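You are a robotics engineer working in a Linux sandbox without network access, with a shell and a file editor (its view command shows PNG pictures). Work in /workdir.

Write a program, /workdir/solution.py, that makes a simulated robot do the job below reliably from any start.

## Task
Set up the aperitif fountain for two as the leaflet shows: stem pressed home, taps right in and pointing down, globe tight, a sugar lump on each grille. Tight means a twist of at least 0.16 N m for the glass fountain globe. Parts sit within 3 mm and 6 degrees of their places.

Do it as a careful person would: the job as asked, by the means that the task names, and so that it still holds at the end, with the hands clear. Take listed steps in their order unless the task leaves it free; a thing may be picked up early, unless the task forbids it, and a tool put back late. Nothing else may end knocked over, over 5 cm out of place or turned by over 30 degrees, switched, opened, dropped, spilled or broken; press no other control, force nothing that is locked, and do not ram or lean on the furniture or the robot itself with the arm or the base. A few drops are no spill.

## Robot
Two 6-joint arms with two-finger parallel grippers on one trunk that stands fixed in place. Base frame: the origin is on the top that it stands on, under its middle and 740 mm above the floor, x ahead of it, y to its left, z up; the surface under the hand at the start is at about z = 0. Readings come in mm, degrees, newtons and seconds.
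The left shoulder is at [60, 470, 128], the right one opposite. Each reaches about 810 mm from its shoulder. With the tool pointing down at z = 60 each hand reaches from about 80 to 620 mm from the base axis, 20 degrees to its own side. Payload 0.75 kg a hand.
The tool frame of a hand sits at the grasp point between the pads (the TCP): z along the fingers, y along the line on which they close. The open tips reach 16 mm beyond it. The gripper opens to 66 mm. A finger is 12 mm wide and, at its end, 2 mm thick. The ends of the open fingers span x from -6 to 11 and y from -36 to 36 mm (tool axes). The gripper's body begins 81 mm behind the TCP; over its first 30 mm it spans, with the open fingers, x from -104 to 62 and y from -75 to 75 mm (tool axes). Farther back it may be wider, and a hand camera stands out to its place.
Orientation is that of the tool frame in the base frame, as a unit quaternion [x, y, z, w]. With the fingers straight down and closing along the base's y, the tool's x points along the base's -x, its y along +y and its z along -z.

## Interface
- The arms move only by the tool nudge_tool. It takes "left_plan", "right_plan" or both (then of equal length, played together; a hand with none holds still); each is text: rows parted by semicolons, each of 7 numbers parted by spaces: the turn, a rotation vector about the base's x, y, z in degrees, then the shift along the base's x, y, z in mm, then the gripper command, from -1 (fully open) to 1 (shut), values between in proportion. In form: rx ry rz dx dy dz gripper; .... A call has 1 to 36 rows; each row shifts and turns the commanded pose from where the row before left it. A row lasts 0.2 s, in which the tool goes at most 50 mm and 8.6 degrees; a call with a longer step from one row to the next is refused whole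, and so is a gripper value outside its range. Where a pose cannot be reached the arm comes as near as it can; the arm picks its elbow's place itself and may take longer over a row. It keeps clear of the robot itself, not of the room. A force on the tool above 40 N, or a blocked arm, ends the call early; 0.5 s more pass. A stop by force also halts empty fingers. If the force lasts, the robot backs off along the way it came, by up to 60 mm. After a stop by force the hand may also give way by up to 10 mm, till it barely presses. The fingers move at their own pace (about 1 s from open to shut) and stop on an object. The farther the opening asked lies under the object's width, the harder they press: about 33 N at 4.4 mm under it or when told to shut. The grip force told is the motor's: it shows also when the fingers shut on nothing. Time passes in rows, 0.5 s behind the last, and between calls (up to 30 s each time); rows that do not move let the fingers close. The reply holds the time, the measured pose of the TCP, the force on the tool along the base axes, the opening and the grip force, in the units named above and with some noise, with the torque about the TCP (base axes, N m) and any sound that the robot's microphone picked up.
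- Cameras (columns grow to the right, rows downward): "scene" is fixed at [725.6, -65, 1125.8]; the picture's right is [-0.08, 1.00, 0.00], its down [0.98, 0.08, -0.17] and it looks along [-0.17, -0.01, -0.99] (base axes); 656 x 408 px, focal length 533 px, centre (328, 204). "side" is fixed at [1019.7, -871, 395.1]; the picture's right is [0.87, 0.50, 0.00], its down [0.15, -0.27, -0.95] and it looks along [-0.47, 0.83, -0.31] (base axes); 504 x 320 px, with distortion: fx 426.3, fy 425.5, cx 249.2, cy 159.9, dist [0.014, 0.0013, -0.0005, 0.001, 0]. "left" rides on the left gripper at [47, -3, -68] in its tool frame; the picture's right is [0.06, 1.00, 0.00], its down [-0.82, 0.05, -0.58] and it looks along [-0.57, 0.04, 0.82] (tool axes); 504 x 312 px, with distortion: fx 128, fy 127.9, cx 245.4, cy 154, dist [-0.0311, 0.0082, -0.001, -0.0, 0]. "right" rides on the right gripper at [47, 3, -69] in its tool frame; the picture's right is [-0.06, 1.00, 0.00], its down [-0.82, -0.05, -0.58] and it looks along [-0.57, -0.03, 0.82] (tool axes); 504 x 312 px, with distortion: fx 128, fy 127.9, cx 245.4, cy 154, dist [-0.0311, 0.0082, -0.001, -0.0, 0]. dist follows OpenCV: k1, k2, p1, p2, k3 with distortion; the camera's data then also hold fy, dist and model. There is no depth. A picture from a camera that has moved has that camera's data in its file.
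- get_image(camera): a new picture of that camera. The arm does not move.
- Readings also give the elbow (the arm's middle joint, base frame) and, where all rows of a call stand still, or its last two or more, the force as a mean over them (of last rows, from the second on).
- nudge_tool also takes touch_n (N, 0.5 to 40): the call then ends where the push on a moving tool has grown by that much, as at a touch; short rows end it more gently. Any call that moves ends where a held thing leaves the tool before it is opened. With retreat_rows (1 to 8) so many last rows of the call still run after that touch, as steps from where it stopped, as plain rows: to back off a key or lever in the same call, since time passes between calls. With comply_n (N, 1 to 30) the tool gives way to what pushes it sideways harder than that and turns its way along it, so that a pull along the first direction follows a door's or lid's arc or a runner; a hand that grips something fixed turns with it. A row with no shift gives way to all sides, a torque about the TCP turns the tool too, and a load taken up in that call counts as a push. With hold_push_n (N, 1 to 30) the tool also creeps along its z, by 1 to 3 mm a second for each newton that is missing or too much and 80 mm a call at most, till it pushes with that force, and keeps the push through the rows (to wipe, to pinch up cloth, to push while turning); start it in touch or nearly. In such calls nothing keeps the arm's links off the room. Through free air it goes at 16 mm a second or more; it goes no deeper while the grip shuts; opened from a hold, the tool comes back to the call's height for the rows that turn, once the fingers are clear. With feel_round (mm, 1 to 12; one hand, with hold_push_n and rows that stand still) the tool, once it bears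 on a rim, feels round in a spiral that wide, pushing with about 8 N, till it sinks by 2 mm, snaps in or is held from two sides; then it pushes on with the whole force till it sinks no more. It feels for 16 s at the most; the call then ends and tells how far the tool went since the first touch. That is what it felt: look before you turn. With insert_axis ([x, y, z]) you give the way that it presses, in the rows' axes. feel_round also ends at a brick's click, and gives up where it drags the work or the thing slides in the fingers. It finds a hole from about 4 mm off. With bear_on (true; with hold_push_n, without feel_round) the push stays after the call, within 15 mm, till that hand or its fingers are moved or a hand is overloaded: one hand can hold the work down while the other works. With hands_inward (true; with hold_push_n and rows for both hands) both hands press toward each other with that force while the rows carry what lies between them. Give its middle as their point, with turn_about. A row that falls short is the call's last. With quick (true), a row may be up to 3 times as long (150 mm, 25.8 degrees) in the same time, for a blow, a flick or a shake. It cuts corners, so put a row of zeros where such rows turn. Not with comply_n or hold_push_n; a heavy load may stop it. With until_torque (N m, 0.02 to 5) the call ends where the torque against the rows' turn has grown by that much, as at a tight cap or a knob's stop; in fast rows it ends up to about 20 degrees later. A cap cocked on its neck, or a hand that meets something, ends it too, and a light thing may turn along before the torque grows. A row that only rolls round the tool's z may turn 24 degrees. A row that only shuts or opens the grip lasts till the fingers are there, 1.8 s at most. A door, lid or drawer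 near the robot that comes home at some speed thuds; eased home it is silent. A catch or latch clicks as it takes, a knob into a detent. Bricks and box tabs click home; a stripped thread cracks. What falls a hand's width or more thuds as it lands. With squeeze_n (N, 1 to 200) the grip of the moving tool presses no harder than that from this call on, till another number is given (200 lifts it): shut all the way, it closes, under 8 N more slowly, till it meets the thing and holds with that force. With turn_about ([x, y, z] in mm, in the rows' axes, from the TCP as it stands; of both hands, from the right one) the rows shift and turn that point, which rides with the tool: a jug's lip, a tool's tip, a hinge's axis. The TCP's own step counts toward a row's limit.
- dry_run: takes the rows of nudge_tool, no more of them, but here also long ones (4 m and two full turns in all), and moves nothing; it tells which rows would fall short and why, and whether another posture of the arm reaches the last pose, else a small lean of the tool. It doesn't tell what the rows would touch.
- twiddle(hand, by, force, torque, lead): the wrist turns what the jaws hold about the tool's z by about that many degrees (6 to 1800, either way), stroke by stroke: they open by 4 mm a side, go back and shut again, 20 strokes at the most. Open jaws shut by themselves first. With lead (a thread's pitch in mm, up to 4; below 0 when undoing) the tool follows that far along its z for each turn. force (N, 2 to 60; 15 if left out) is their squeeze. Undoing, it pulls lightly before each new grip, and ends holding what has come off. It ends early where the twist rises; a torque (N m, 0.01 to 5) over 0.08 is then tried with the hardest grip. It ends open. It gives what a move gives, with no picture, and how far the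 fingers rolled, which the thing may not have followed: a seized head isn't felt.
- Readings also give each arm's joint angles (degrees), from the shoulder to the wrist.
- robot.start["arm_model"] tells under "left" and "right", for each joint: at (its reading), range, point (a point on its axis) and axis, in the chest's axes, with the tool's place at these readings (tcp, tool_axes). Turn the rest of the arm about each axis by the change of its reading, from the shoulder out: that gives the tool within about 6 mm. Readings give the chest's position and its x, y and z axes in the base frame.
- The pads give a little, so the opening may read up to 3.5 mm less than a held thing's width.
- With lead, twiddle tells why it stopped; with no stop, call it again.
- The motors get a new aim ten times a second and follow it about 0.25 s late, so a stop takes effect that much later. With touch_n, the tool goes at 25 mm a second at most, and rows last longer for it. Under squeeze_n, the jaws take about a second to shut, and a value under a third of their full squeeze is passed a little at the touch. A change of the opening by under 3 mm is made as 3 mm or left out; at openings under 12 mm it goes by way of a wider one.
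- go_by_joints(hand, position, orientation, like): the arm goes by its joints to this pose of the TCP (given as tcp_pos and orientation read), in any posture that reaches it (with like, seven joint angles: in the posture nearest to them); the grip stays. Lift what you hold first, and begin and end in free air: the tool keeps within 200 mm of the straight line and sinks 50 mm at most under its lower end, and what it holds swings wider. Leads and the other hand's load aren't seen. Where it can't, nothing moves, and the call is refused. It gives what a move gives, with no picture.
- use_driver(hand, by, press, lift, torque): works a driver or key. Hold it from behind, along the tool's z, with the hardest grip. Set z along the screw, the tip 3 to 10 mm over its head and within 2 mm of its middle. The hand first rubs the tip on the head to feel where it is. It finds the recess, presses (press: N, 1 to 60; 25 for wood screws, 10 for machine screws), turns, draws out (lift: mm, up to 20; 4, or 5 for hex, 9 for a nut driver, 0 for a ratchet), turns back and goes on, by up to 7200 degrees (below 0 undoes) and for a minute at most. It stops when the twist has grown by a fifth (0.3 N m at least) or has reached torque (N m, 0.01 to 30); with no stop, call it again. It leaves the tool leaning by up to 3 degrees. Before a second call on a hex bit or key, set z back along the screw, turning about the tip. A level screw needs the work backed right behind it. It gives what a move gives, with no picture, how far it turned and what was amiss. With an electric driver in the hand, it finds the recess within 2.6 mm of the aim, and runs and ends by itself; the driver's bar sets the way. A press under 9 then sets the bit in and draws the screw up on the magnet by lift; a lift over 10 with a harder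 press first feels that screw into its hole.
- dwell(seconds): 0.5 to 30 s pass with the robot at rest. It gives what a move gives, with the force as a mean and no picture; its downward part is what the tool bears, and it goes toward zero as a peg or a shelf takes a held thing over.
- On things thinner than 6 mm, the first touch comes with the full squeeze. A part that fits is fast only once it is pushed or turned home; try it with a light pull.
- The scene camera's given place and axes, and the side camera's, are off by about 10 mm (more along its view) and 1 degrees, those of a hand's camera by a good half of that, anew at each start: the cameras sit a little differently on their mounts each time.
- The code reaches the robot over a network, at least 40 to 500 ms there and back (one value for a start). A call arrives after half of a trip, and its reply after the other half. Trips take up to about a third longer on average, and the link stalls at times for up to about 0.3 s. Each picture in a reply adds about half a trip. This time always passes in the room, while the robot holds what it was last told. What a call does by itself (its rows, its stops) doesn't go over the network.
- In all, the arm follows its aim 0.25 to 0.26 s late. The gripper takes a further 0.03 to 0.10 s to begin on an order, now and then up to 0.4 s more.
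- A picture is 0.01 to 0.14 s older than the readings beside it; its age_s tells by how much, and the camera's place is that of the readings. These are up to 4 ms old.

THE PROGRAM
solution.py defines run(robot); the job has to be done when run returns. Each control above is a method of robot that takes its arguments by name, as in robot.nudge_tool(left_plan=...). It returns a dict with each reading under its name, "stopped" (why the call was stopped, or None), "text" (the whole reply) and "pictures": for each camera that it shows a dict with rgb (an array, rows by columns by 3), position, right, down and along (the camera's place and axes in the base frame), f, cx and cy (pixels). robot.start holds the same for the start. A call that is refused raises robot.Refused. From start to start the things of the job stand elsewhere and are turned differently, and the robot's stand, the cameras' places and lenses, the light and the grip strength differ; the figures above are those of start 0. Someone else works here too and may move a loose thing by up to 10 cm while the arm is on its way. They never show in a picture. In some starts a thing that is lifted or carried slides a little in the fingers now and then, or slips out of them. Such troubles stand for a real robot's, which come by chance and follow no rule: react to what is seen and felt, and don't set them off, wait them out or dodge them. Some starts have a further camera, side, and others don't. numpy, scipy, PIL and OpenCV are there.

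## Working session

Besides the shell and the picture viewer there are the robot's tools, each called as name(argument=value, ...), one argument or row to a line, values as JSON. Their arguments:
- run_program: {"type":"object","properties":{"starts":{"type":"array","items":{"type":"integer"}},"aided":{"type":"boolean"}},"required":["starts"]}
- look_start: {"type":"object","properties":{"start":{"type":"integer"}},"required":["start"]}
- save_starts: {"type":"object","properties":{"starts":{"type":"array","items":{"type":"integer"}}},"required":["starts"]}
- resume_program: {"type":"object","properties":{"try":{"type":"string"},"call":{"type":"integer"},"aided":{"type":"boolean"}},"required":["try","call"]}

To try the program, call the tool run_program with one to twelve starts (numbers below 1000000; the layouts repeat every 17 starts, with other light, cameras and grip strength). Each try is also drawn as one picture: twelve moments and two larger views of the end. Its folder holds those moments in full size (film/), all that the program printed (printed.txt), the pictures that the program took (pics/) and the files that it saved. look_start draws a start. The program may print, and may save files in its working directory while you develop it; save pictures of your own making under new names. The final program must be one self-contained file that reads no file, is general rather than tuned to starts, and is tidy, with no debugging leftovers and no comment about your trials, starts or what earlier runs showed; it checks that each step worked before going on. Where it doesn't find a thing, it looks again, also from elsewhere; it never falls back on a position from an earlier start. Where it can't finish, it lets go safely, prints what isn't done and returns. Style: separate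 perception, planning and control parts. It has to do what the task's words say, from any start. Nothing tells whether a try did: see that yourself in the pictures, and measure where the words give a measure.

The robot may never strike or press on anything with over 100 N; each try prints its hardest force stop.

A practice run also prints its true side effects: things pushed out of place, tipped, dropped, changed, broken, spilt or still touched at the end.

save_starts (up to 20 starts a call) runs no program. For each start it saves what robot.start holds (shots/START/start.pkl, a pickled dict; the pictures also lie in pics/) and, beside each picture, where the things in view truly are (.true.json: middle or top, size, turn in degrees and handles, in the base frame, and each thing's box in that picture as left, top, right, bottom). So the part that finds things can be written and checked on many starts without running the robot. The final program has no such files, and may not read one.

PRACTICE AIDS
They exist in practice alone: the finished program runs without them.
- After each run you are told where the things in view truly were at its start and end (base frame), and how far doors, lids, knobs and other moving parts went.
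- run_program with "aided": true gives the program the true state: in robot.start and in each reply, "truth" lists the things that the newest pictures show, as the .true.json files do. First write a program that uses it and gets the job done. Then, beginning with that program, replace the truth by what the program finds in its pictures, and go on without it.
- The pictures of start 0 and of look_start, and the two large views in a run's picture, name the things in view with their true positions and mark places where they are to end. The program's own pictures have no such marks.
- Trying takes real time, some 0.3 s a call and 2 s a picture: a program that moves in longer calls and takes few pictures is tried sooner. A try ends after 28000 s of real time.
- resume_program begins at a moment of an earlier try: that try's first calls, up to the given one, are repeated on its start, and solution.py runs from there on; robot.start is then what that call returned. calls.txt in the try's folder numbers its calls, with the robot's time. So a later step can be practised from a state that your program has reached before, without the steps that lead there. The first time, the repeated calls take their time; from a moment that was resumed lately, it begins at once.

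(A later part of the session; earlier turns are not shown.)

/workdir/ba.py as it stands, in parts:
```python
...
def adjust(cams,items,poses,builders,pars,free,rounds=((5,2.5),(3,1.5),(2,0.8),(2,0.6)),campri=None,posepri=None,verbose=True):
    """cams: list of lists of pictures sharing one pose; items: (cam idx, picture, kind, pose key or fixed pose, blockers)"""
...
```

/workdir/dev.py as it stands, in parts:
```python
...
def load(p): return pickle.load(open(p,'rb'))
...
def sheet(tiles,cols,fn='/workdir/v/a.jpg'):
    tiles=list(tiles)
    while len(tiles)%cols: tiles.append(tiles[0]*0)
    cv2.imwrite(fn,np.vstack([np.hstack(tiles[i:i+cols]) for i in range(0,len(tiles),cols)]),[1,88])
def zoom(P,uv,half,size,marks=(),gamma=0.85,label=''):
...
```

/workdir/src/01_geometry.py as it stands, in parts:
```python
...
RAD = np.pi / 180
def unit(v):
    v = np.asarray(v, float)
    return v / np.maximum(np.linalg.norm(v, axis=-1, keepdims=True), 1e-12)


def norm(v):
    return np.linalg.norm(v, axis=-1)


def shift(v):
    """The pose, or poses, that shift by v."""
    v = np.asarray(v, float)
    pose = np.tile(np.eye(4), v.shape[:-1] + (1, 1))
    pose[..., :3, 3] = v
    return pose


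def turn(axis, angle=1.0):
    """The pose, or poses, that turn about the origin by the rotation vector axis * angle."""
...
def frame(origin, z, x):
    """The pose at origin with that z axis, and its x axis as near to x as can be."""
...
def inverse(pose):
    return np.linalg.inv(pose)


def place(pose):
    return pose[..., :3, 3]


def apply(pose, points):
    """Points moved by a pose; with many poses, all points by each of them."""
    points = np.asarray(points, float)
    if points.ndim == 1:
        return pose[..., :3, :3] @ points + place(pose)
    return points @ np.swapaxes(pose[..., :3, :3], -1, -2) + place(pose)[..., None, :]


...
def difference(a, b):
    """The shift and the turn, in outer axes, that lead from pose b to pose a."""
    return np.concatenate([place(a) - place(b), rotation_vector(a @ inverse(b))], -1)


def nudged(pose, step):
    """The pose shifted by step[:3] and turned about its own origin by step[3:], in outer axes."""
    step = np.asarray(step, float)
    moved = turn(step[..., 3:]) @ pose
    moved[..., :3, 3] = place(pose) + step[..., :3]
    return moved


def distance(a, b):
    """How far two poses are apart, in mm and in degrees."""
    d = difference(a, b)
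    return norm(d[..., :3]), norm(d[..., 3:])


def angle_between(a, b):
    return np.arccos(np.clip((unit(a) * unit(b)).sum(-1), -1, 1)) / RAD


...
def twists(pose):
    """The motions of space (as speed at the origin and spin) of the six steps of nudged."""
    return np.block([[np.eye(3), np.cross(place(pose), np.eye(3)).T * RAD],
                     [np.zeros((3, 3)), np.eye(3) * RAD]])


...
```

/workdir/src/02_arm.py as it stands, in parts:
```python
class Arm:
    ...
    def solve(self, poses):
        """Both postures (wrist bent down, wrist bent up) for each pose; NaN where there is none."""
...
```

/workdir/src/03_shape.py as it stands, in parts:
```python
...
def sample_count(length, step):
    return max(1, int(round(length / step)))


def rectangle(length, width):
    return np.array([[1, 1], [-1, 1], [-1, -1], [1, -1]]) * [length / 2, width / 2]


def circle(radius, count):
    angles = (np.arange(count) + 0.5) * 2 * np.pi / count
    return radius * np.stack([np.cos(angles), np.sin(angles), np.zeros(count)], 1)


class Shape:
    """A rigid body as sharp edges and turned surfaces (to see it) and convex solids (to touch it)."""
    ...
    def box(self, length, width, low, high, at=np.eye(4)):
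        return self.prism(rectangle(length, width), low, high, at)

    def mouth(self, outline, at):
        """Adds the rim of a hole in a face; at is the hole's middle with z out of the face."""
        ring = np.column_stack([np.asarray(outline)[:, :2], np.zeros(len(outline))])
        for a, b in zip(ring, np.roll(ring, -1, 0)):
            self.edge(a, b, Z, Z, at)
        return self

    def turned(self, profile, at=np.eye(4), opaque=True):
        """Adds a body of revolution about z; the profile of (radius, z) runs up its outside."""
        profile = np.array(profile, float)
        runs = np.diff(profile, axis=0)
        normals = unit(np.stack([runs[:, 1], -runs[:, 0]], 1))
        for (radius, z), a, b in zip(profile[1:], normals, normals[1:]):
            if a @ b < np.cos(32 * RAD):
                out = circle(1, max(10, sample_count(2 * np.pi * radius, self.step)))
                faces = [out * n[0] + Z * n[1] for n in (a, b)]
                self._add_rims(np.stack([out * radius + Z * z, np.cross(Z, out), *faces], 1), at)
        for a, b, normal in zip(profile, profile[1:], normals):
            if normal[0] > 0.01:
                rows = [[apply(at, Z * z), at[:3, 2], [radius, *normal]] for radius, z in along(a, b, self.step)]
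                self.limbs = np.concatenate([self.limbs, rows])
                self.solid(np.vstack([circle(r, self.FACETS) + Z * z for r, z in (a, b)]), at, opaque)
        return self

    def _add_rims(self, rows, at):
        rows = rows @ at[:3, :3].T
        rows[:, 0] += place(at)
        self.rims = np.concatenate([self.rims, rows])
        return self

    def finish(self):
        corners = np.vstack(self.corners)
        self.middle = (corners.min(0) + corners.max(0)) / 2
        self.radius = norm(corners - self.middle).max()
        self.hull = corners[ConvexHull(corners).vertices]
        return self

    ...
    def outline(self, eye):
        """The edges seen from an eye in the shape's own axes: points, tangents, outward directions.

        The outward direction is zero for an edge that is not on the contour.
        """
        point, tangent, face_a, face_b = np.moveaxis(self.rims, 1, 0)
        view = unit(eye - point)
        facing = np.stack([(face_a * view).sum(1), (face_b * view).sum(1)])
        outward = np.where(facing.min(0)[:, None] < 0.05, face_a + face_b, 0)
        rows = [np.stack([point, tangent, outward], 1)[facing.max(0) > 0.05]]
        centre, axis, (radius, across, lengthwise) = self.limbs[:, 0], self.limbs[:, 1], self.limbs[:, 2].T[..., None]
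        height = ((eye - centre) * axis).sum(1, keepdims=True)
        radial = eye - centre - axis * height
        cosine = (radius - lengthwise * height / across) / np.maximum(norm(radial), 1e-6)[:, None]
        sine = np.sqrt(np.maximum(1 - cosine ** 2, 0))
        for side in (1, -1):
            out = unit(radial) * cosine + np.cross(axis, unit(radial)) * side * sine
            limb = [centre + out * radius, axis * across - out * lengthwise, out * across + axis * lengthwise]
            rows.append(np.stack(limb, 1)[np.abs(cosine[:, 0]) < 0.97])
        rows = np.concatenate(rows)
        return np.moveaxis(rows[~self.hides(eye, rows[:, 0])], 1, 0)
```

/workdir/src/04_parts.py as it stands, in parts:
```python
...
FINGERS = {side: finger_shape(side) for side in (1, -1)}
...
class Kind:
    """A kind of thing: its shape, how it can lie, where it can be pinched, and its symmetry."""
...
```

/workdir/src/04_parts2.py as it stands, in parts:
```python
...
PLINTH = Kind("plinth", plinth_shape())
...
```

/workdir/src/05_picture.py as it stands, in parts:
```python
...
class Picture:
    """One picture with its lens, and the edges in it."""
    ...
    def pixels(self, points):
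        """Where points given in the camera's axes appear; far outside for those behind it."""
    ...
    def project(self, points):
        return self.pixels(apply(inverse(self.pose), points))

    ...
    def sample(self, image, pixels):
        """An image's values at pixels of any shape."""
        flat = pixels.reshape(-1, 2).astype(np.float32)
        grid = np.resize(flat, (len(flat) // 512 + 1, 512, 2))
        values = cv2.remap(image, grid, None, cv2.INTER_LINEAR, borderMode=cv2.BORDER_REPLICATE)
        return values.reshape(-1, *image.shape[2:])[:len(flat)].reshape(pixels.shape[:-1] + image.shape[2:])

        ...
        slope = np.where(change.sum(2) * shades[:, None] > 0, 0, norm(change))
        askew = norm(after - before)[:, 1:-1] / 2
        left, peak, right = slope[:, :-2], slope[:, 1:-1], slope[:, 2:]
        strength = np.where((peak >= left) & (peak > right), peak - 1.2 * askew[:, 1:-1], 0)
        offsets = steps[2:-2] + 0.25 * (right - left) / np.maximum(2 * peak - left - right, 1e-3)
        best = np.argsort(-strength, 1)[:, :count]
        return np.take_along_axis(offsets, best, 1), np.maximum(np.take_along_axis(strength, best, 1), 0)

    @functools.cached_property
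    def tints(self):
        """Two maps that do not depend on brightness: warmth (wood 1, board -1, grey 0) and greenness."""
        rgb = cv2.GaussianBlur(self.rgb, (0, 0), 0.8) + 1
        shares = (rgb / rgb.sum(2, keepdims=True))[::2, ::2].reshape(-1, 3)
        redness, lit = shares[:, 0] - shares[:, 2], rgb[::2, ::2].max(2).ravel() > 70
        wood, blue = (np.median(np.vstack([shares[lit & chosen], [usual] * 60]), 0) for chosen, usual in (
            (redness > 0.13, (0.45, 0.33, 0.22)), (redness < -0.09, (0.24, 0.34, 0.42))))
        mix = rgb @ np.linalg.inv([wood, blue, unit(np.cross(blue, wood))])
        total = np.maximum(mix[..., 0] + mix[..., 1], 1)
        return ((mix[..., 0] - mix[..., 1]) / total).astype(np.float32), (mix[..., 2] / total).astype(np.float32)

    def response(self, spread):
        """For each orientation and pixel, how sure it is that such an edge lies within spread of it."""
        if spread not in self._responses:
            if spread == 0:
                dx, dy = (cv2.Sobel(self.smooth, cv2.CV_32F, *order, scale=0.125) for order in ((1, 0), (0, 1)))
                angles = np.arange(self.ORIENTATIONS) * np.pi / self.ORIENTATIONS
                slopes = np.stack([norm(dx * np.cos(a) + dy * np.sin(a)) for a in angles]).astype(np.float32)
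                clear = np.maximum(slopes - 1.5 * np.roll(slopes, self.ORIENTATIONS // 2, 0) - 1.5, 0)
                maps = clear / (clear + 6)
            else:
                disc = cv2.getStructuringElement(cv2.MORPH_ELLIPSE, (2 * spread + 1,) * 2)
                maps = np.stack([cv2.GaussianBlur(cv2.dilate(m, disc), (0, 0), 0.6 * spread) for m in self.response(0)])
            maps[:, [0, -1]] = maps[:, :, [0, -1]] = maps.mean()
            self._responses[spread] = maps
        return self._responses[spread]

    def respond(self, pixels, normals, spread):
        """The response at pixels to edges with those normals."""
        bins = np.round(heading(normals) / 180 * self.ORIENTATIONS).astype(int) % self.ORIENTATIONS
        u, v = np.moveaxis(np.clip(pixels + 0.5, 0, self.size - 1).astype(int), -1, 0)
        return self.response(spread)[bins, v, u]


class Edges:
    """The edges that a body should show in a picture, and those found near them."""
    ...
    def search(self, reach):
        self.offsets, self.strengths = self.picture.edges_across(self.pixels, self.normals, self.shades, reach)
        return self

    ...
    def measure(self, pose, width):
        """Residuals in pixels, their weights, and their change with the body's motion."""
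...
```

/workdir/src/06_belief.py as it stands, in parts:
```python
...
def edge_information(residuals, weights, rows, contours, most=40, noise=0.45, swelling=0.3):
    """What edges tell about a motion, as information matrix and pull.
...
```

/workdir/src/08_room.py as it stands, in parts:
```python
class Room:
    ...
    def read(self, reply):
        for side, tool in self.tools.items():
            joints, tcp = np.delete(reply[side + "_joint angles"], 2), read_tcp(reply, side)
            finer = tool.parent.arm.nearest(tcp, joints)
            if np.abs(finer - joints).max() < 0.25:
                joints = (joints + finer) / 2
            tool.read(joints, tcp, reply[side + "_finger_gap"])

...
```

View /workdir/v/a.jpg

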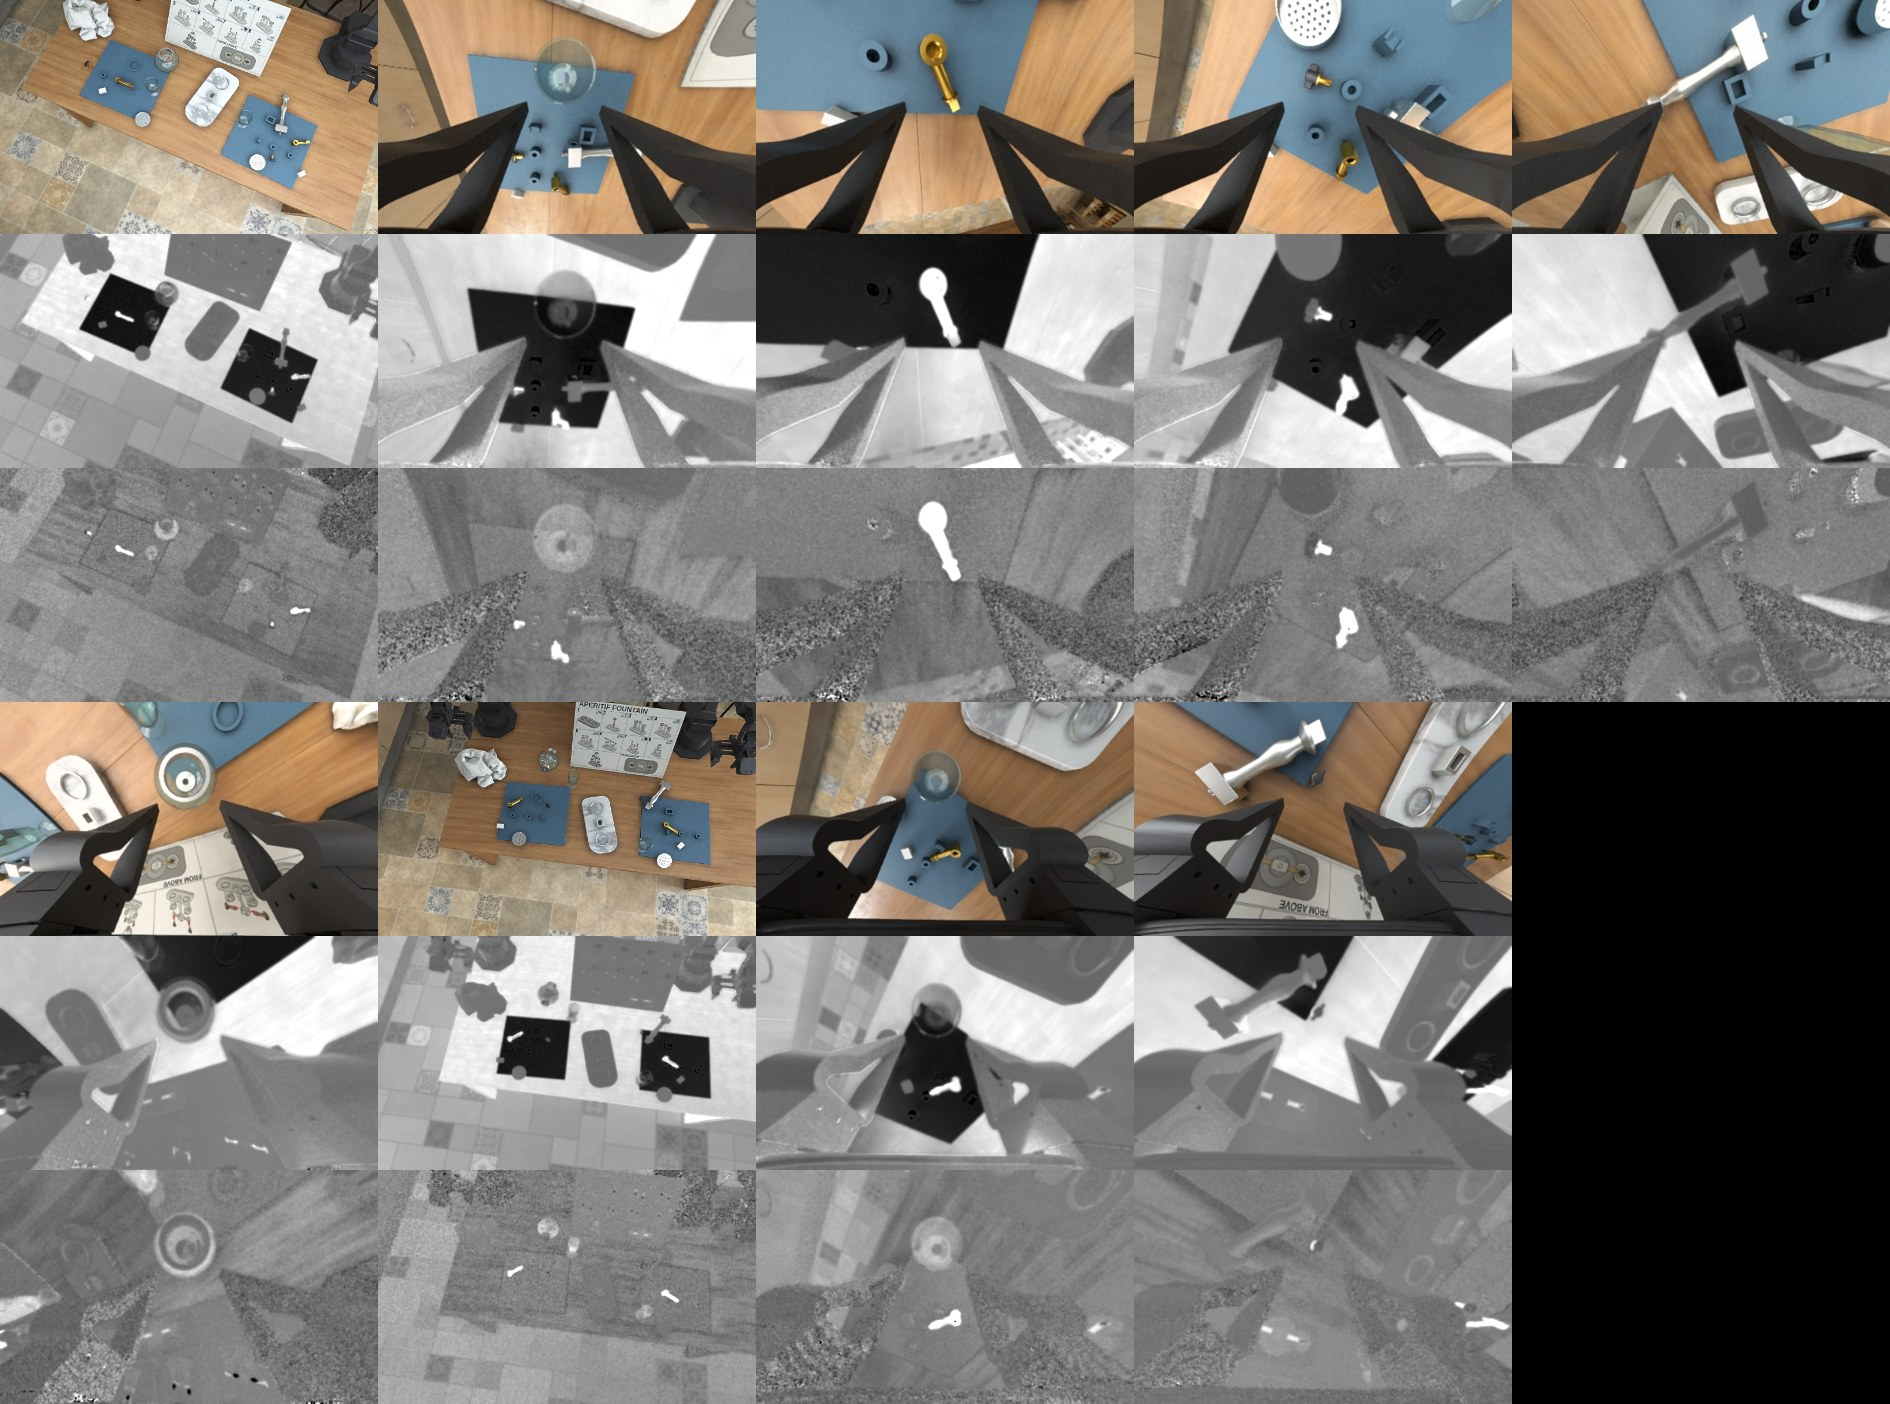

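```bash
cd /workdir; python3 - <<'E'
p='/workdir/src/05_picture.py'; s=open(p).read()
s=s.replace('''    def response(self, spread):''','''    @functools.cached_property
    def standout(self):
        """How surely each pixel shows something other than table or board, from 0 to 1."""
        warmth, green = self.tints
        return cv2.GaussianBlur(np.clip(np.maximum((0.8 - np.abs(warmth)) / 0.4, (green - 0.006) / 0.012), 0, 1), (0, 0), 1)

    def response(self, spread):''')
open(p,'w').write(s)
E
cat > src/07_search.py <<'E'


def lying_poses(kind, step):
    """Ways in which a thing can lie with its middle over the origin, on the plane z = 0."""
    poses = []
    for up in kind.ups:
        upright = inverse(frame(np.zeros(3), up, X if abs(unit(up)[0]) < 0.7 else Z)) @ shift(-kind.shape.middle)
        upright = shift(-Z * apply(upright, kind.shape.hull)[:, 2].min()) @ upright
        same = angle_between(kind.alike[:, :3, :3] @ up, up) < 1
        poses.extend(turn(Z, np.arange(0, 360 / same.sum(), step if same.sum() < 5 else 360)) @ upright)
    return poses


def fitness(edges, pixels, spread):
    """How well edges at those pixels agree with the picture's edges and with what stands out in it."""
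    picture, rim = edges.picture, edges.contours
    inner, outer = (picture.sample(picture.standout, pixels[..., rim, :] + s * edges.normals[rim]) for s in (-1.5, 2))
    return picture.respond(pixels, edges.normals, spread).mean(-1) + (inner - outer).sum(-1) / max(rim.sum(), 1)


def polish(kind, pose, views):
    """Fits a pose to the edges in several views: pairs of a picture and what may hide things in it.

    Gives the pose, its covariance, the share of edges that match, and a score to compare fits by.
    """
    middle, first = shift(kind.shape.middle), pose
    prior = np.diag(np.array([6, 6, 5, 14, 14, 14.0]) ** -2)
    for reach, width in ((6, 3), (4, 2), (3, 1.2), (2, 0.8)):
        seen = [Edges(picture, kind.shape, pose, blockers) for picture, blockers in views]
        seen = [edges.search(reach) for edges in seen if edges.count > 5]
        for _ in range(2):
            information, pull = prior.copy(), -prior @ difference(pose @ middle, first @ middle)
            for edges in seen:
                residuals, weights, rows = edges.measure(pose, width)
                more = edge_information(residuals, weights, rows @ twists(pose @ middle), edges.contours)
                information, pull = information + more[0], pull + more[1]
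            pose = nudged(pose @ middle, np.linalg.solve(information, pull)) @ inverse(middle)
    if not seen:
        return pose, np.linalg.inv(information), 0, 0
    shares = unit([edges.count for edges in seen]) ** 2
    match = shares @ [edges.match(pose) for edges in seen]
    score = shares @ [fitness(edges, edges.picture.project(apply(pose, edges.local)), 0) for edges in seen]
    return pose, np.linalg.inv(information), match, match + score / 2


def search_pose(kind, spot, views, reach=9):
    """The best fit of a thing that lies near a spot on what bears it."""
    steps = np.arange(-reach, reach + 1, 3)
    shifts = spot + np.array(list(itertools.product(steps, steps, (-3, 3, 9))))
    guesses = []
    for pose in lying_poses(kind, 8 if kind.shape.radius > 60 else 15):
        scores = np.zeros(len(shifts))
        for picture, blockers in views:
            edges = Edges(picture, kind.shape, shift(spot) @ pose, blockers, spacing=3)
            if edges.count > 5:
                scores += fitness(edges, picture.project(apply(pose, edges.local) + shifts[:, None]), 1)
        guesses.append((scores.max(), shift(shifts[scores.argmax()]) @ pose))
    chosen = []
    for _, pose in sorted(guesses, key=lambda guess: -guess[0]):
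        if len(chosen) < 8 and all(distance(pose @ kind.alike, other)[1].min() > 20 for other in chosen):
            chosen.append(pose)
    return max((polish(kind, pose, views) for pose in chosen), key=lambda fit: fit[3])
E
cat > shapes_dev.py <<'E'
exec(open('/workdir/ba.py').read())
PAR={}; B={}
PAR['plinth']={}; B['plinth']=lambda p:PLINTH.shape
PAR['board']=dict(l=290,w=270,t=8)
B['board']=lambda p:Shape(4.0).box(p['l'],p['w'],0,p['t']).finish()
PAR['stem']=dict(tl=20,tw=14,t0=2,th=17,cr=17,ch=22,n=9,nh=30,b0=9,b0h=40,b=12,bh=56,b2=9,b2h=74,w=7.5,wh=100,u=8,uh=118,v=11.5,h0=132,h1=156,hl=44,hw=24,s=12.5,sz=144,sr=5.5,top=167)
def stem(p):
    S=Shape(1.5).box(p['tl'],p['tw'],p['t0'],p['th'])
    S.turned([(0,p['th']),(p['cr'],p['th']),(p['cr'],p['ch']),(p['n'],p['nh']),(p['b0'],p['b0h']),(p['b'],p['bh']),(p['b2'],p['b2h']),(p['w'],p['wh']),(p['u'],p['uh']),(p['v'],p['h0'])])
    S.box(p['hl'],p['hw'],p['h0'],p['h1']).turned([(p['sr'],p['h1']),(p['sr'],p['top']),(0,p['top'])])
    for s in(1,-1): S.mouth(rectangle(p['s'],p['s']),frame([s*p['hl']/2,0,p['sz']],s*X,Z))
    return S.finish()
B['stem']=stem
PAR['grille']=dict(r=29,h=16,z=6,ri=27.5,rs=22,f=9)
def grille(p):
    S=Shape(1.5).turned([(0,0),(p['rs'],0),(p['rs'],p['z']),(p['r'],p['z']),(p['r'],p['h']),(0,p['h'])])
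    return S.finish()
B['grille']=grille
PAR['lump']=dict(l=27,w=18,h=12)
B['lump']=lambda p:Shape(1.5).box(p['l'],p['w'],0,p['h']).finish()
PAR['key']=dict(p0=3.2,p1=4.4,p2=4.6,pz=2,ph=15,cr=8,ch=17.5,hr=7,hh=30,wl=28,ww=5,w0=21,w1=30)
def key(p):
    S=Shape(1.0).turned([(0,0),(p['p0'],0),(p['p1'],p['pz']),(p['p2'],p['ph']),(p['cr'],p['ph']),(p['cr'],p['ch']),(p['hr'],p['ch']),(p['hr'],p['hh']),(0,p['hh'])])
    return S.box(p['wl'],p['ww'],p['w0'],p['w1']).finish()
B['key']=key
PAR['tap']=dict(tl=16,tw=11,th=11,cr=8,cl=2.5,pr=5,d=50,br=10,b0=-12,b1=10,nr=2.5,nr2=3.5,n0=-23,kr=5)
def tap(p):
    A=frame(np.zeros(3),X,Y)
    S=Shape(1.0).box(p['tw'],p['th'],-p['tl'],0,A).turned([(0,0),(p['cr'],0),(p['cr'],p['cl']),(p['pr'],p['cl']),(p['pr'],p['d']-p['br']+1)],A)
    S.turned([(0,p['n0']),(p['nr'],p['n0']),(p['nr2'],p['b0']),(p['br'],p['b0']),(p['br'],p['b1']),(0,p['b1'])],shift(X*p['d'])).mouth(circle(p['kr'],16),shift([p['d'],0,p['b1']]))
    return S.finish()
B['tap']=tap
PAR['glass']=dict(f=24,fh=2,w=10.5,w0=12,w2=11,w1=18,a=19,ah=28,b=24.5,bh=58,r=25.5,h=82)
def glass(p):
    return Shape(1.5,faint=3).turned([(0,0),(p['f'],0),(p['f'],p['fh']),(p['w'],p['w0']),(p['w2'],p['w1']),(p['a'],p['ah']),(p['b'],p['bh']),(p['r'],p['h']),(0,p['h'])],opaque=False).finish()
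B['glass']=glass
PAR['globe']=dict(n=17,nh=16,a=33,ah=24,b=45,bh=38,c=48.5,ch=53,d=45,dh=68,e=36,eh=80,r=27,r0=85,h=104,ri=22.5)
def globe(p):
    S=Shape(2.0,faint=4).turned([(0,0),(p['n'],0),(p['n'],p['nh']),(0,p['nh'])])
    S.turned([(p['n'],p['nh']),(p['a'],p['ah']),(p['b'],p['bh']),(p['c'],p['ch']),(p['d'],p['dh']),(p['e'],p['eh']),(p['r'],p['r0'])],opaque=False)
    return S.turned([(0,p['r0']),(p['r'],p['r0']),(p['r'],p['h']),(0,p['h'])]).mouth(circle(p['ri'],40),shift(Z*p['h'])).finish()
B['globe']=globe
if os.path.exists('/workdir/v/par.pkl'):
    for k,v in load('/workdir/v/par.pkl').items(): PAR[k].update({n:x for n,x in v.items() if n in PAR[k]})
HALF=turn(Z,[0,180]); ROUND=turn(Z,np.arange(0,360,15))
def tl(a): return [np.sin(a*RAD),0,np.cos(a*RAD)]
UPS=dict(stem=[Y,X],grille=[Z,tl(17)],lump=[Z,Y,X],key=[Z,[0.3,1,0],[-0.3,1,0],Y,-Z],tap=[Z,tl(15),Y,-Y,-Z],glass=[Z,tl(15),X],globe=[Z,tl(55),tl(103),tl(113)])
ALIKE=dict(stem=HALF,grille=ROUND,lump=HALF,key=HALF,tap=[np.eye(4)],glass=ROUND,globe=ROUND)
def kinds(): return {k:Kind(k,B[k](PAR[k]),ups=UPS[k],alike=ALIKE[k]) for k in UPS}
def finger_poses(gap,T): return [(FINGERS[s],T@shift(Y*s*gap/2)) for s in(1,-1)]
def pic_of(e):
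    P=Picture(e['cam'],e['pic']); P.pose=e['pose'].copy(); return P
E
cat > fit4.py <<'E'
exec(open('/workdir/shapes_dev.py').read())
K=kinds(); out={}; tiles=[]
for run in ('011_start3','011_start5'):
    L,_=load('runs/%s/log.pkl'%run)
    groups={}
    for i,e in enumerate(L):
        if e['tag'] in K: groups.setdefault((e['tag'],tuple(e['thing']['centre'])),[]).append(i)
    for (k,c),ii in groups.items():
        views=[(pic_of(L[i]),finger_poses(66,L[i]['tool'])) for i in ii]; t0=time.time()
        spot=np.array([c[0],c[1],max(0,min(8,L[ii[0]]['thing']['foot_top_z'][0]+4))])
        T,C,m,s=search_pose(K[k],spot,views[:1]+views[-2:]); T,C,m,s=polish(K[k],T,views)
        print(run,k,c,L[ii[0]]['thing']['tilt'],apply(T,K[k].shape.middle)-c,'tilt %.1f m %.2f s %.2f t %.1f'%(angle_between(T[:3,2],Z),m,s,time.time()-t0))
        out[run,k,c]=(ii,T)
        for P,b in (views[0],views[-1]):
            d=norm(c-place(P.pose)); tiles.append(zoom(P,P.project(np.array(c,float)),K[k].shape.radius*1.25*128/d,235,[(Edges(P,K[k].shape,T,b,3).pixels,(0,0,255))],label=k))
sheet(tiles,8); pickle.dump(out,open('v/fit4.pkl','wb'))
E
python3 fit4.py
```

```text
011_start3 glass (493.0, 183.0, 49.0) 0 [-0.2  -0.25  1.73] tilt 0.4 m 0.38 s 0.60 t 1.7
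011_start3 grille (618.0, 289.0, 16.0) 0 [-0.47 -0.57  1.55] tilt 2.0 m 0.56 s 1.07 t 0.6
011_start3 lump (589.0, 454.0, 11.0) 22 [-0.29  0.31  1.6 ] tilt 16.9 m 0.46 s 1.10 t 0.8
011_start3 tap (484.0, 411.0, 18.0) 15 [-0.27 -0.17 -0.3 ] tilt 16.8 m 0.32 s 0.71 t 3.2
011_start3 key (577.0, 334.0, 16.0) 96 [-0.34 -0.5   0.85] tilt 95.0 m 0.37 s 0.76 t 2.0
011_start3 stem (404.0, 315.0, 20.0) 89 [-2.1  -5.45  5.4 ] tilt 91.0 m 0.14 s 0.29 t 4.1
011_start3 glass (512.0, -185.0, 49.0) 0 [0.48 0.65 1.92] tilt 0.7 m 0.41 s 0.69 t 1.5
011_start3 grille (639.0, -171.0, 16.0) 0 [0.45 0.21 0.89] tilt 1.6 m 0.61 s 1.07 t 0.5
011_start3 lump (595.0, -369.0, 14.0) 0 [-0.21  0.4   0.29] tilt 3.0 m 0.76 s 1.35 t 0.5
011_start3 tap (537.0, -297.0, 28.0) 1 [-0.36  0.34 -1.08] tilt 3.6 m 0.42 s 0.88 t 2.0
011_start3 key (516.0, -478.0, 8.0) 96 [-0.15  0.45  1.5 ] tilt 91.2 m 0.32 s 0.62 t 1.9
011_start3 globe (391.0, -180.0, 60.0) 0 [ 1.18 -0.45  0.99] tilt 0.4 m 0.45 s 0.77 t 1.7
011_start5 glass (610.0, 265.0, 49.0) 0 [-0.03  1.2   2.55] tilt 1.7 m 0.41 s 0.66 t 1.2
011_start5 grille (655.0, 358.0, 14.0) 18 [-0.24  1.41  1.19] tilt 17.1 m 0.52 s 1.07 t 0.5
011_start5 lump (586.0, 424.0, 14.0) 0 [-0.38  0.81  1.57] tilt 4.4 m 0.67 s 1.45 t 0.6
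011_start5 tap (518.0, 377.0, 18.0) 15 [-1.02  0.36 -0.34] tilt 16.7 m 0.41 s 0.84 t 1.9
011_start5 key (396.0, 252.0, 15.0) 0 [-0.48 -0.82  0.14] tilt 2.1 m 0.34 s 0.70 t 1.2
011_start5 stem (374.0, 320.0, 19.0) 95 [-1.48  0.72  1.51] tilt 94.4 m 0.42 s 0.84 t 2.7
```

View /workdir/v/a.jpg

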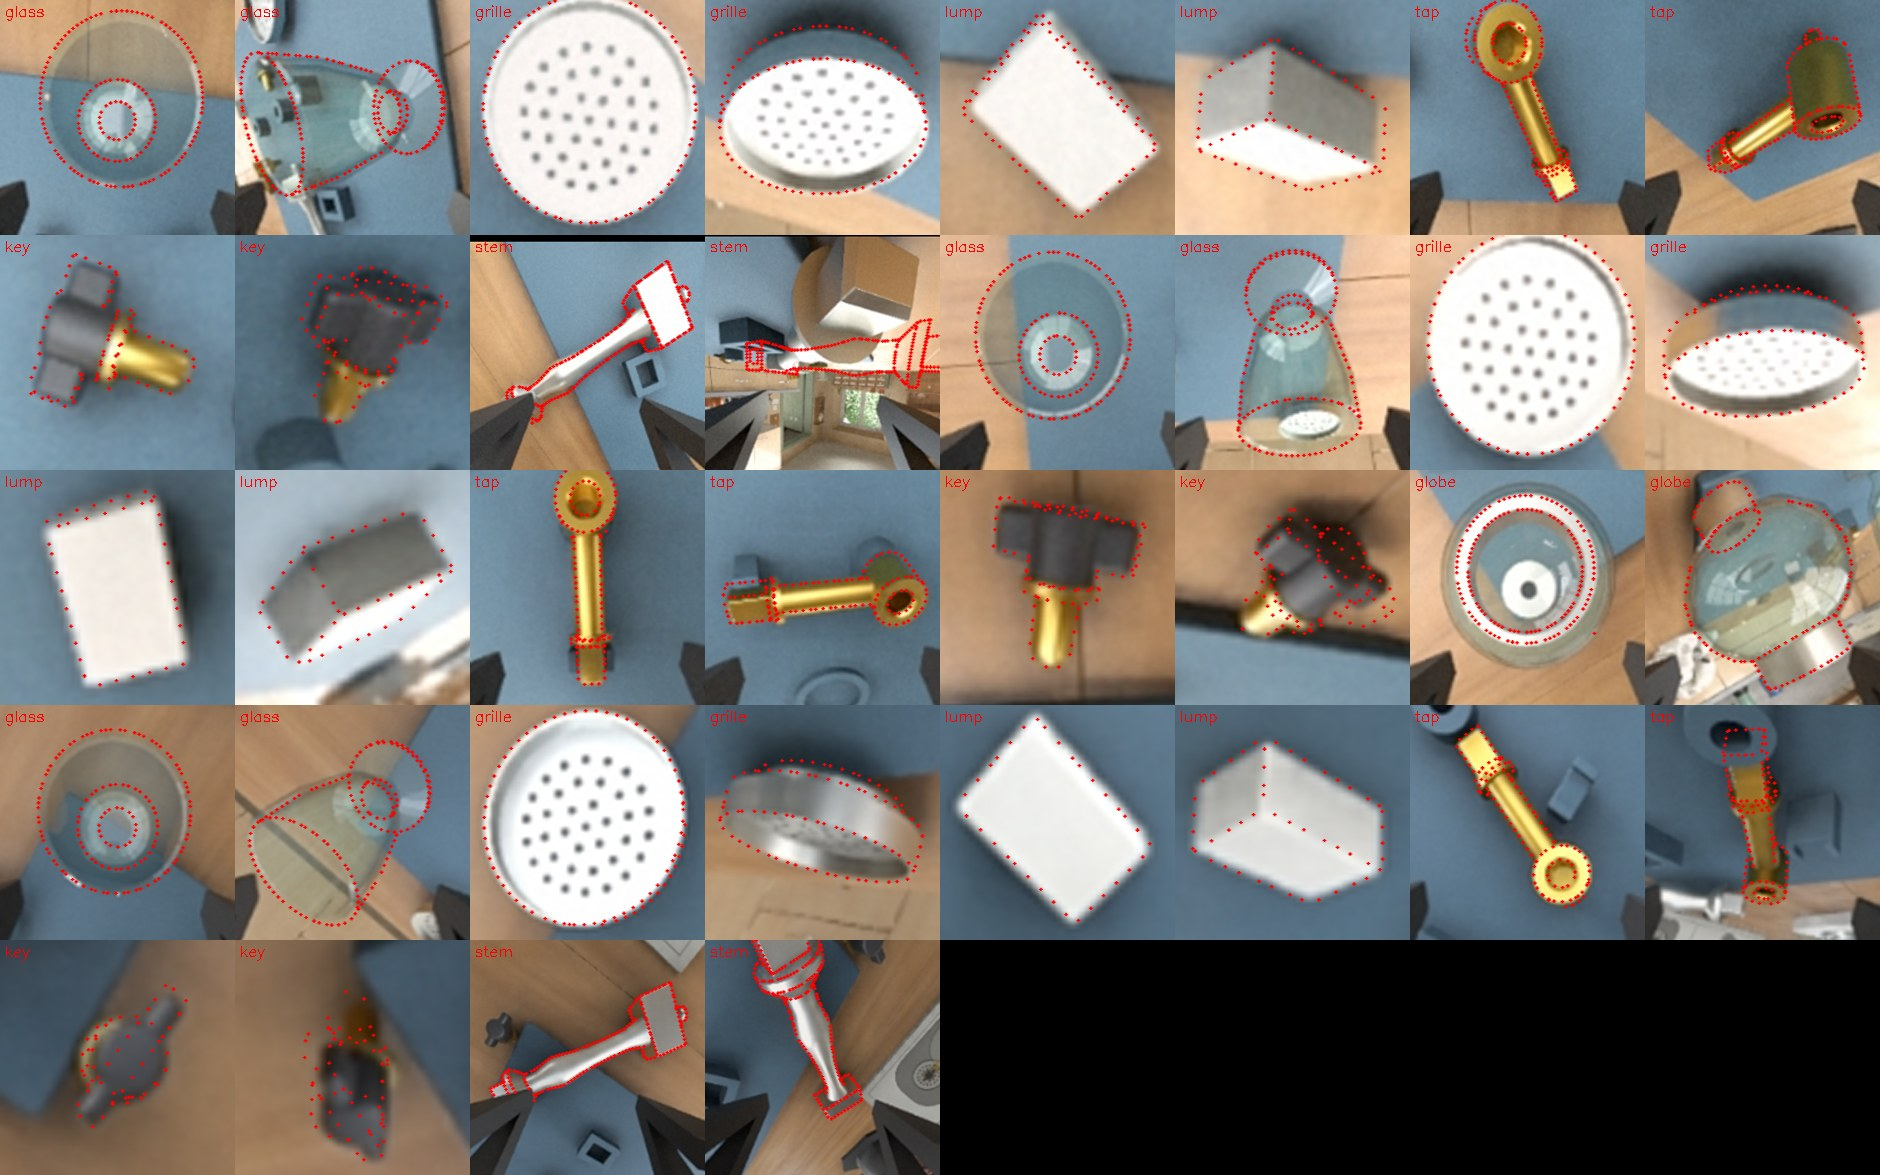

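```bash
cd /workdir; python3 - <<'E'
p='/workdir/src/03_shape.py'; s=open(p).read()
s=s.replace('''            if a @ b < np.cos(32 * RAD):
                out = circle(1, max(10, sample_count(2 * np.pi * radius, self.step)))
                faces = [out * n[0] + Z * n[1] for n in (a, b)]
                self._add_rims(np.stack([out * radius + Z * z, np.cross(Z, out), *faces], 1), at)
''','''            out = circle(1, max(10, sample_count(2 * np.pi * radius, self.step)))
            faces = [out * n[0] + Z * n[1] for n in (a, b)]
            self._add_rims(np.stack([out * radius + Z * z, np.cross(Z, out), *faces], 1), at)
''').replace('''        rows = [np.stack([point, tangent, outward], 1)[facing.max(0) > 0.05]]
''','''        blunt = np.abs((face_a * face_b).sum(1) - 0.92) < 0.0799999
        shown = np.where(blunt, facing[0] * facing[1] < 0, facing.max(0) > 0.05)
        rows = [np.stack([point, tangent, outward], 1)[shown]]
''').replace("np.abs((face_a * face_b).sum(1) - 0.92) < 0.0799999","(1e-6 < norm(face_a - face_b)) & (norm(face_a - face_b) < 0.55)").replace("The outward direction is zero for an edge that is not on the contour.","The outward direction is zero for an edge that is not on the contour; a blunt edge shows only there.")
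open(p,'w').write(s)
E
cat > fit5.py <<'E'
exec(open('/workdir/shapes_dev.py').read())
found=load('v/fit4.pkl'); cams=[];items=[];poses={};pri={}
want=sys.argv[1].split(',')
for run in ('011_start3','011_start5'):
    L,_=load('runs/%s/log.pkl'%run)
    for j,(n,T) in enumerate(L[-1]['bodies']):
        if n in('board','plinth'): poses[run+n+str(j)]=T; pri[run+n+str(j)]=[.4,.4,.01,.01,.01,.3]
    marks=[(n,run+n+str(j)) for j,(n,T) in enumerate(L[-1]['bodies']) if n in('board','plinth')]
    for (r,k,c),(ii,T) in found.items():
        if r!=run or k not in want: continue
        if k=='stem' and run=='011_start3': ii=ii[:6]; T=polish(kinds()[k],T,[(pic_of(L[i]),finger_poses(66,L[i]['tool'])) for i in ii])[0]
        key=run+k+str(c); poses[key]=T; pri[key]=[3,3,3,4,4,4]
        for i in ii:
            P=pic_of(L[i]); cams.append([P]); f=finger_poses(66,L[i]['tool'])
            items.append((len(cams)-1,P,k,key,f))
            for n,kk in marks: items.append((len(cams)-1,P,n,kk,f+[(k,key)]))
fixed=dict(stem=['top','t0','b0h','wh','sz'],grille=['h','ri','f'],lump=[],key=['hh','pz'],tap=[],glass=['h'],globe=['h'])
free={k:[n for n in PAR[k] if n not in fixed[k]] for k in want}
if len(sys.argv)>2: free['board']=['l','w','t']
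sh=adjust(cams,items,poses,{k:B[k] for k in want+['board','plinth']},PAR,free,rounds=((4,2),(3,1.5),(3,1.2),(2,0.8),(2,0.7),(2,0.6)),campri=[1.2,1.2,1.2,.3,.3,.3],posepri=pri)
for (r,k,c),(ii,T) in found.items():
    if k in want: T=poses[r+k+str(c)]; found[r,k,c]=(ii,T); print(k,apply(T,sh[k].middle)-c,round(angle_between(T[:3,2],Z),1),np.ptp(sh[k].hull,axis=0))
pickle.dump(found,open('v/fit4.pkl','wb')); pickle.dump({k:v for k,v in PAR.items() if k!='board'},open('v/par.pkl','wb'))
tiles=[]
for ci,P,k,key,f in items:
    if k in want:
        c=apply(poses[key],sh[k].middle); d=norm(c-place(P.pose)); e=Edges(P,sh[k],poses[key],f,3).search(2)
        tiles.append(zoom(P,P.project(c),sh[k].radius*1.2*128/d,315,[(e.pixels,(0,0,255))],label='%.2f'%e.match(poses[key])))
sheet(tiles[::1+len(tiles)//25],6)
E
time python3 fit5.py lump,grille,tap b | tail -n +6
```

```text
{'grille': '0.22 0.60', 'plinth': '0.34 0.29', 'board': '0.18 0.61', 'lump': '0.20 0.59', 'tap': '0.25 0.40'}
lump {'l': '26.89~0.14', 'w': '17.88~0.10', 'h': '11.28~0.11'}
grille {'r': '29.32~0.05', 'z': '6.90~0.07', 'rs': '19.39~0.15'}
tap {'tl': '16.90~0.09', 'tw': '10.03~0.06', 'th': '9.59~0.08', 'cr': '8.85~0.04', 'cl': '-0.10~0.12', 'pr': '5.63~0.03', 'd': '47.95~0.08', 'br': '9.94~0.02', 'b0': '-8.63~0.08', 'b1': '12.36~0.07', 'nr': '2.97~0.10', 'nr2': '4.70~0.17', 'n0': '-20.65~0.16', 'kr': '6.03~0.05'}
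board {'l': '289.10~0.26', 'w': '269.41~0.23', 't': '7.68~0.06'}
grille [-0.38 -0.28 -0.17] 0.7 [56.65 56.65 16.  ]
lump [-0.41 -0.21  1.55] 20.0 [26.89 17.88 11.28]
tap [ 0.37 -0.32  0.52] 14.2 [74.46 19.2  33.01]
grille [ 0.32  0.49 -0.36] 0.7 [56.65 56.65 16.  ]
lump [-0.24  0.83  0.22] 3.2 [26.89 17.88 11.28]
tap [-0.17  0.67  0.14] 1.1 [74.46 19.2  33.01]
grille [-0.34  1.06  0.43] 17.9 [56.65 56.65 16.  ]
lump [-0.57  0.69  0.76] 1.1 [26.89 17.88 11.28]
tap [-0.68  0.71  0.56] 14.2 [74.46 19.2  33.01]
real	0m9.859s
user	0m11.199s
sys	0m0.361s
```

View /workdir/v/a.jpg

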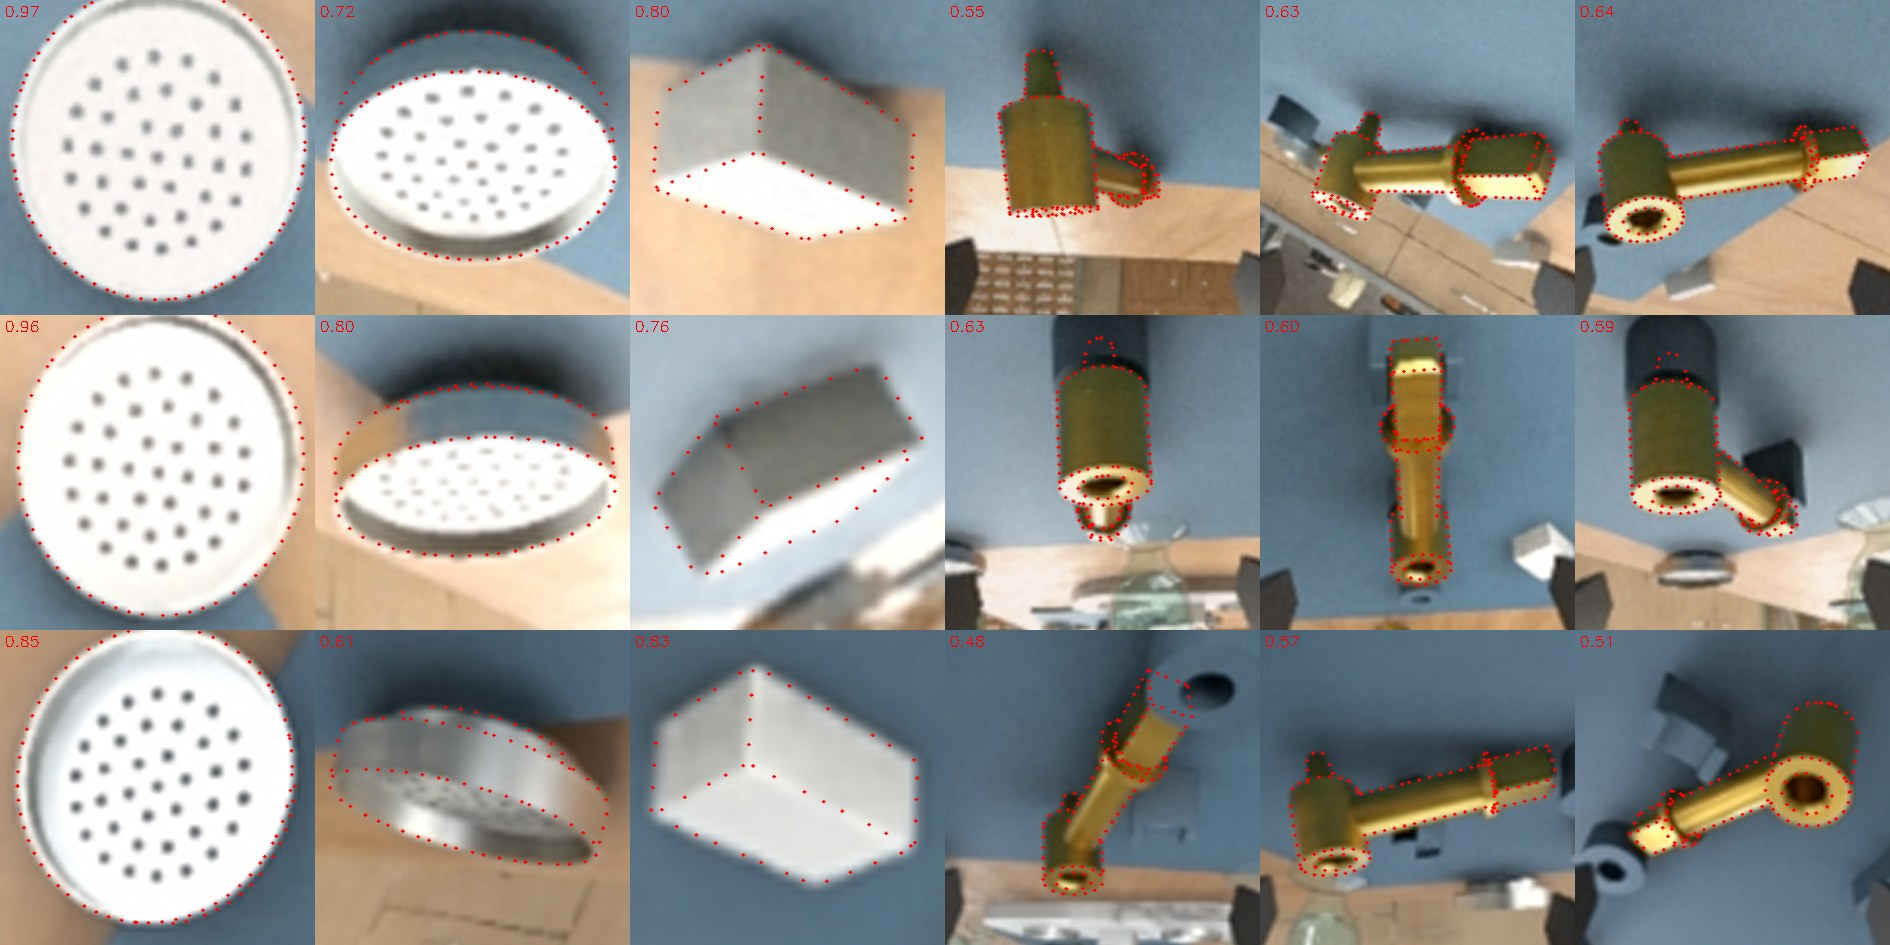

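```bash
cd /workdir; python3 - <<'E'
import pickle
p=pickle.load(open('v/par.pkl','rb')); p['tap'].update(cl=2.2,tl=16,d=49); pickle.dump(p,open('v/par.pkl','wb'))
E
sed -i "s/tap=\[\],/tap=['cl'],/" fit5.py; python3 fit5.py tap | tail -n +7; python3 fit5.py glass,globe >/dev/null;  python3 fit5.py glass,globe | tail -n +6; cp v/a.jpg v/b.jpg; python3 fit5.py key,stem > /dev/null;  python3 fit5.py key,stem | tail -n +6
```

```text
tap {'tl': '17.20~0.08', 'tw': '10.03~0.07', 'th': '9.59~0.08', 'cr': '8.81~0.04', 'pr': '5.69~0.03', 'd': '47.69~0.07', 'br': '9.95~0.02', 'b0': '-8.67~0.08', 'b1': '12.35~0.07', 'nr': '2.95~0.10', 'nr2': '4.76~0.18', 'n0': '-20.68~0.15', 'kr': '6.06~0.05'}
tap [ 0.2  -0.01  0.92] 14.2 [74.51 19.23 33.03]
tap [-0.26  0.47  0.56] 1.1 [74.51 19.23 33.03]
tap [-0.82  0.78  0.88] 14.3 [74.51 19.23 33.03]
{'glass': '0.28 0.37', 'plinth': '0.31 0.35', 'board': '0.23 0.50', 'globe': '0.21 0.55'}
glass {'f': '23.85~0.05', 'fh': '3.88~0.06', 'w': '9.33~0.09', 'w0': '14.61~0.17', 'w2': '13.67~0.57', 'w1': '21.05~0.77', 'a': '20.30~0.09', 'ah': '30.21~0.21', 'b': '25.74~0.07', 'bh': '60.82~0.47', 'r': '25.81~0.04'}
globe {'n': '19.08~0.06', 'nh': '13.81~0.10', 'a': '34.81~0.28', 'ah': '22.66~0.24', 'b': '46.34~0.14', 'bh': '36.20~0.26', 'c': '50.08~0.07', 'ch': '51.75~0.30', 'd': '46.29~0.15', 'dh': '67.50~0.34', 'e': '37.06~0.85', 'eh': '78.68~0.89', 'r': '28.05~0.05', 'r0': '86.04~0.07', 'ri': '23.28~0.06'}
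glass [-0.14 -0.21  0.47] 0.8 [49.85 49.85 82.  ]
glass [0.68 0.5  0.28] 0.3 [49.85 49.85 82.  ]
globe [ 0.64 -0.2   0.26] 0.1 [ 96.74  96.74 104.  ]
glass [0.05 1.75 0.72] 0.5 [49.85 49.85 82.  ]
{'key': '0.29 0.33', 'board': '0.22 0.52', 'plinth': '0.32 0.32', 'stem': '0.27 0.33'}
key {'p0': '2.74~0.13', 'p1': '4.14~0.08', 'p2': '3.72~0.12', 'ph': '16.41~0.10', 'cr': '7.89~0.06', 'ch': '16.40~0.07', 'hr': '7.13~0.05', 'wl': '26.61~0.12', 'ww': '4.24~0.12', 'w0': '21.02~0.10', 'w1': '29.27~0.08'}
stem {'tl': '20.12~0.10', 'tw': '13.20~0.11', 'th': '18.20~0.07', 'cr': '16.90~0.05', 'ch': '22.40~0.08', 'n': '7.54~0.10', 'nh': '30.33~0.11', 'b0': '8.04~0.08', 'b': '12.39~0.06', 'bh': '55.24~0.30', 'b2': '7.14~0.10', 'b2h': '86.62~0.73', 'w': '7.25~0.08', 'u': '7.05~0.09', 'uh': '117.54~0.44', 'v': '12.00~0.15', 'h0': '132.24~0.06', 'h1': '155.75~0.06', 'hl': '43.82~0.08', 'hw': '24.78~0.08', 's': '11.73~0.13', 'sr': '4.93~0.05'}
key [ 0.16 -0.7   0.71] 97.5 [26.61 13.77 30.  ]
stem [ 1.01 -1.42  2.71] 89.5 [ 43.82  32.64 165.  ]
key [-0.23  0.05 -0.01] 95.7 [26.61 13.77 30.  ]
key [-0.42 -0.91 -0.75] 0.6 [26.61 13.77 30.  ]
stem [-1.13  0.27  0.96] 95.0 [ 43.82  32.64 165.  ]
```

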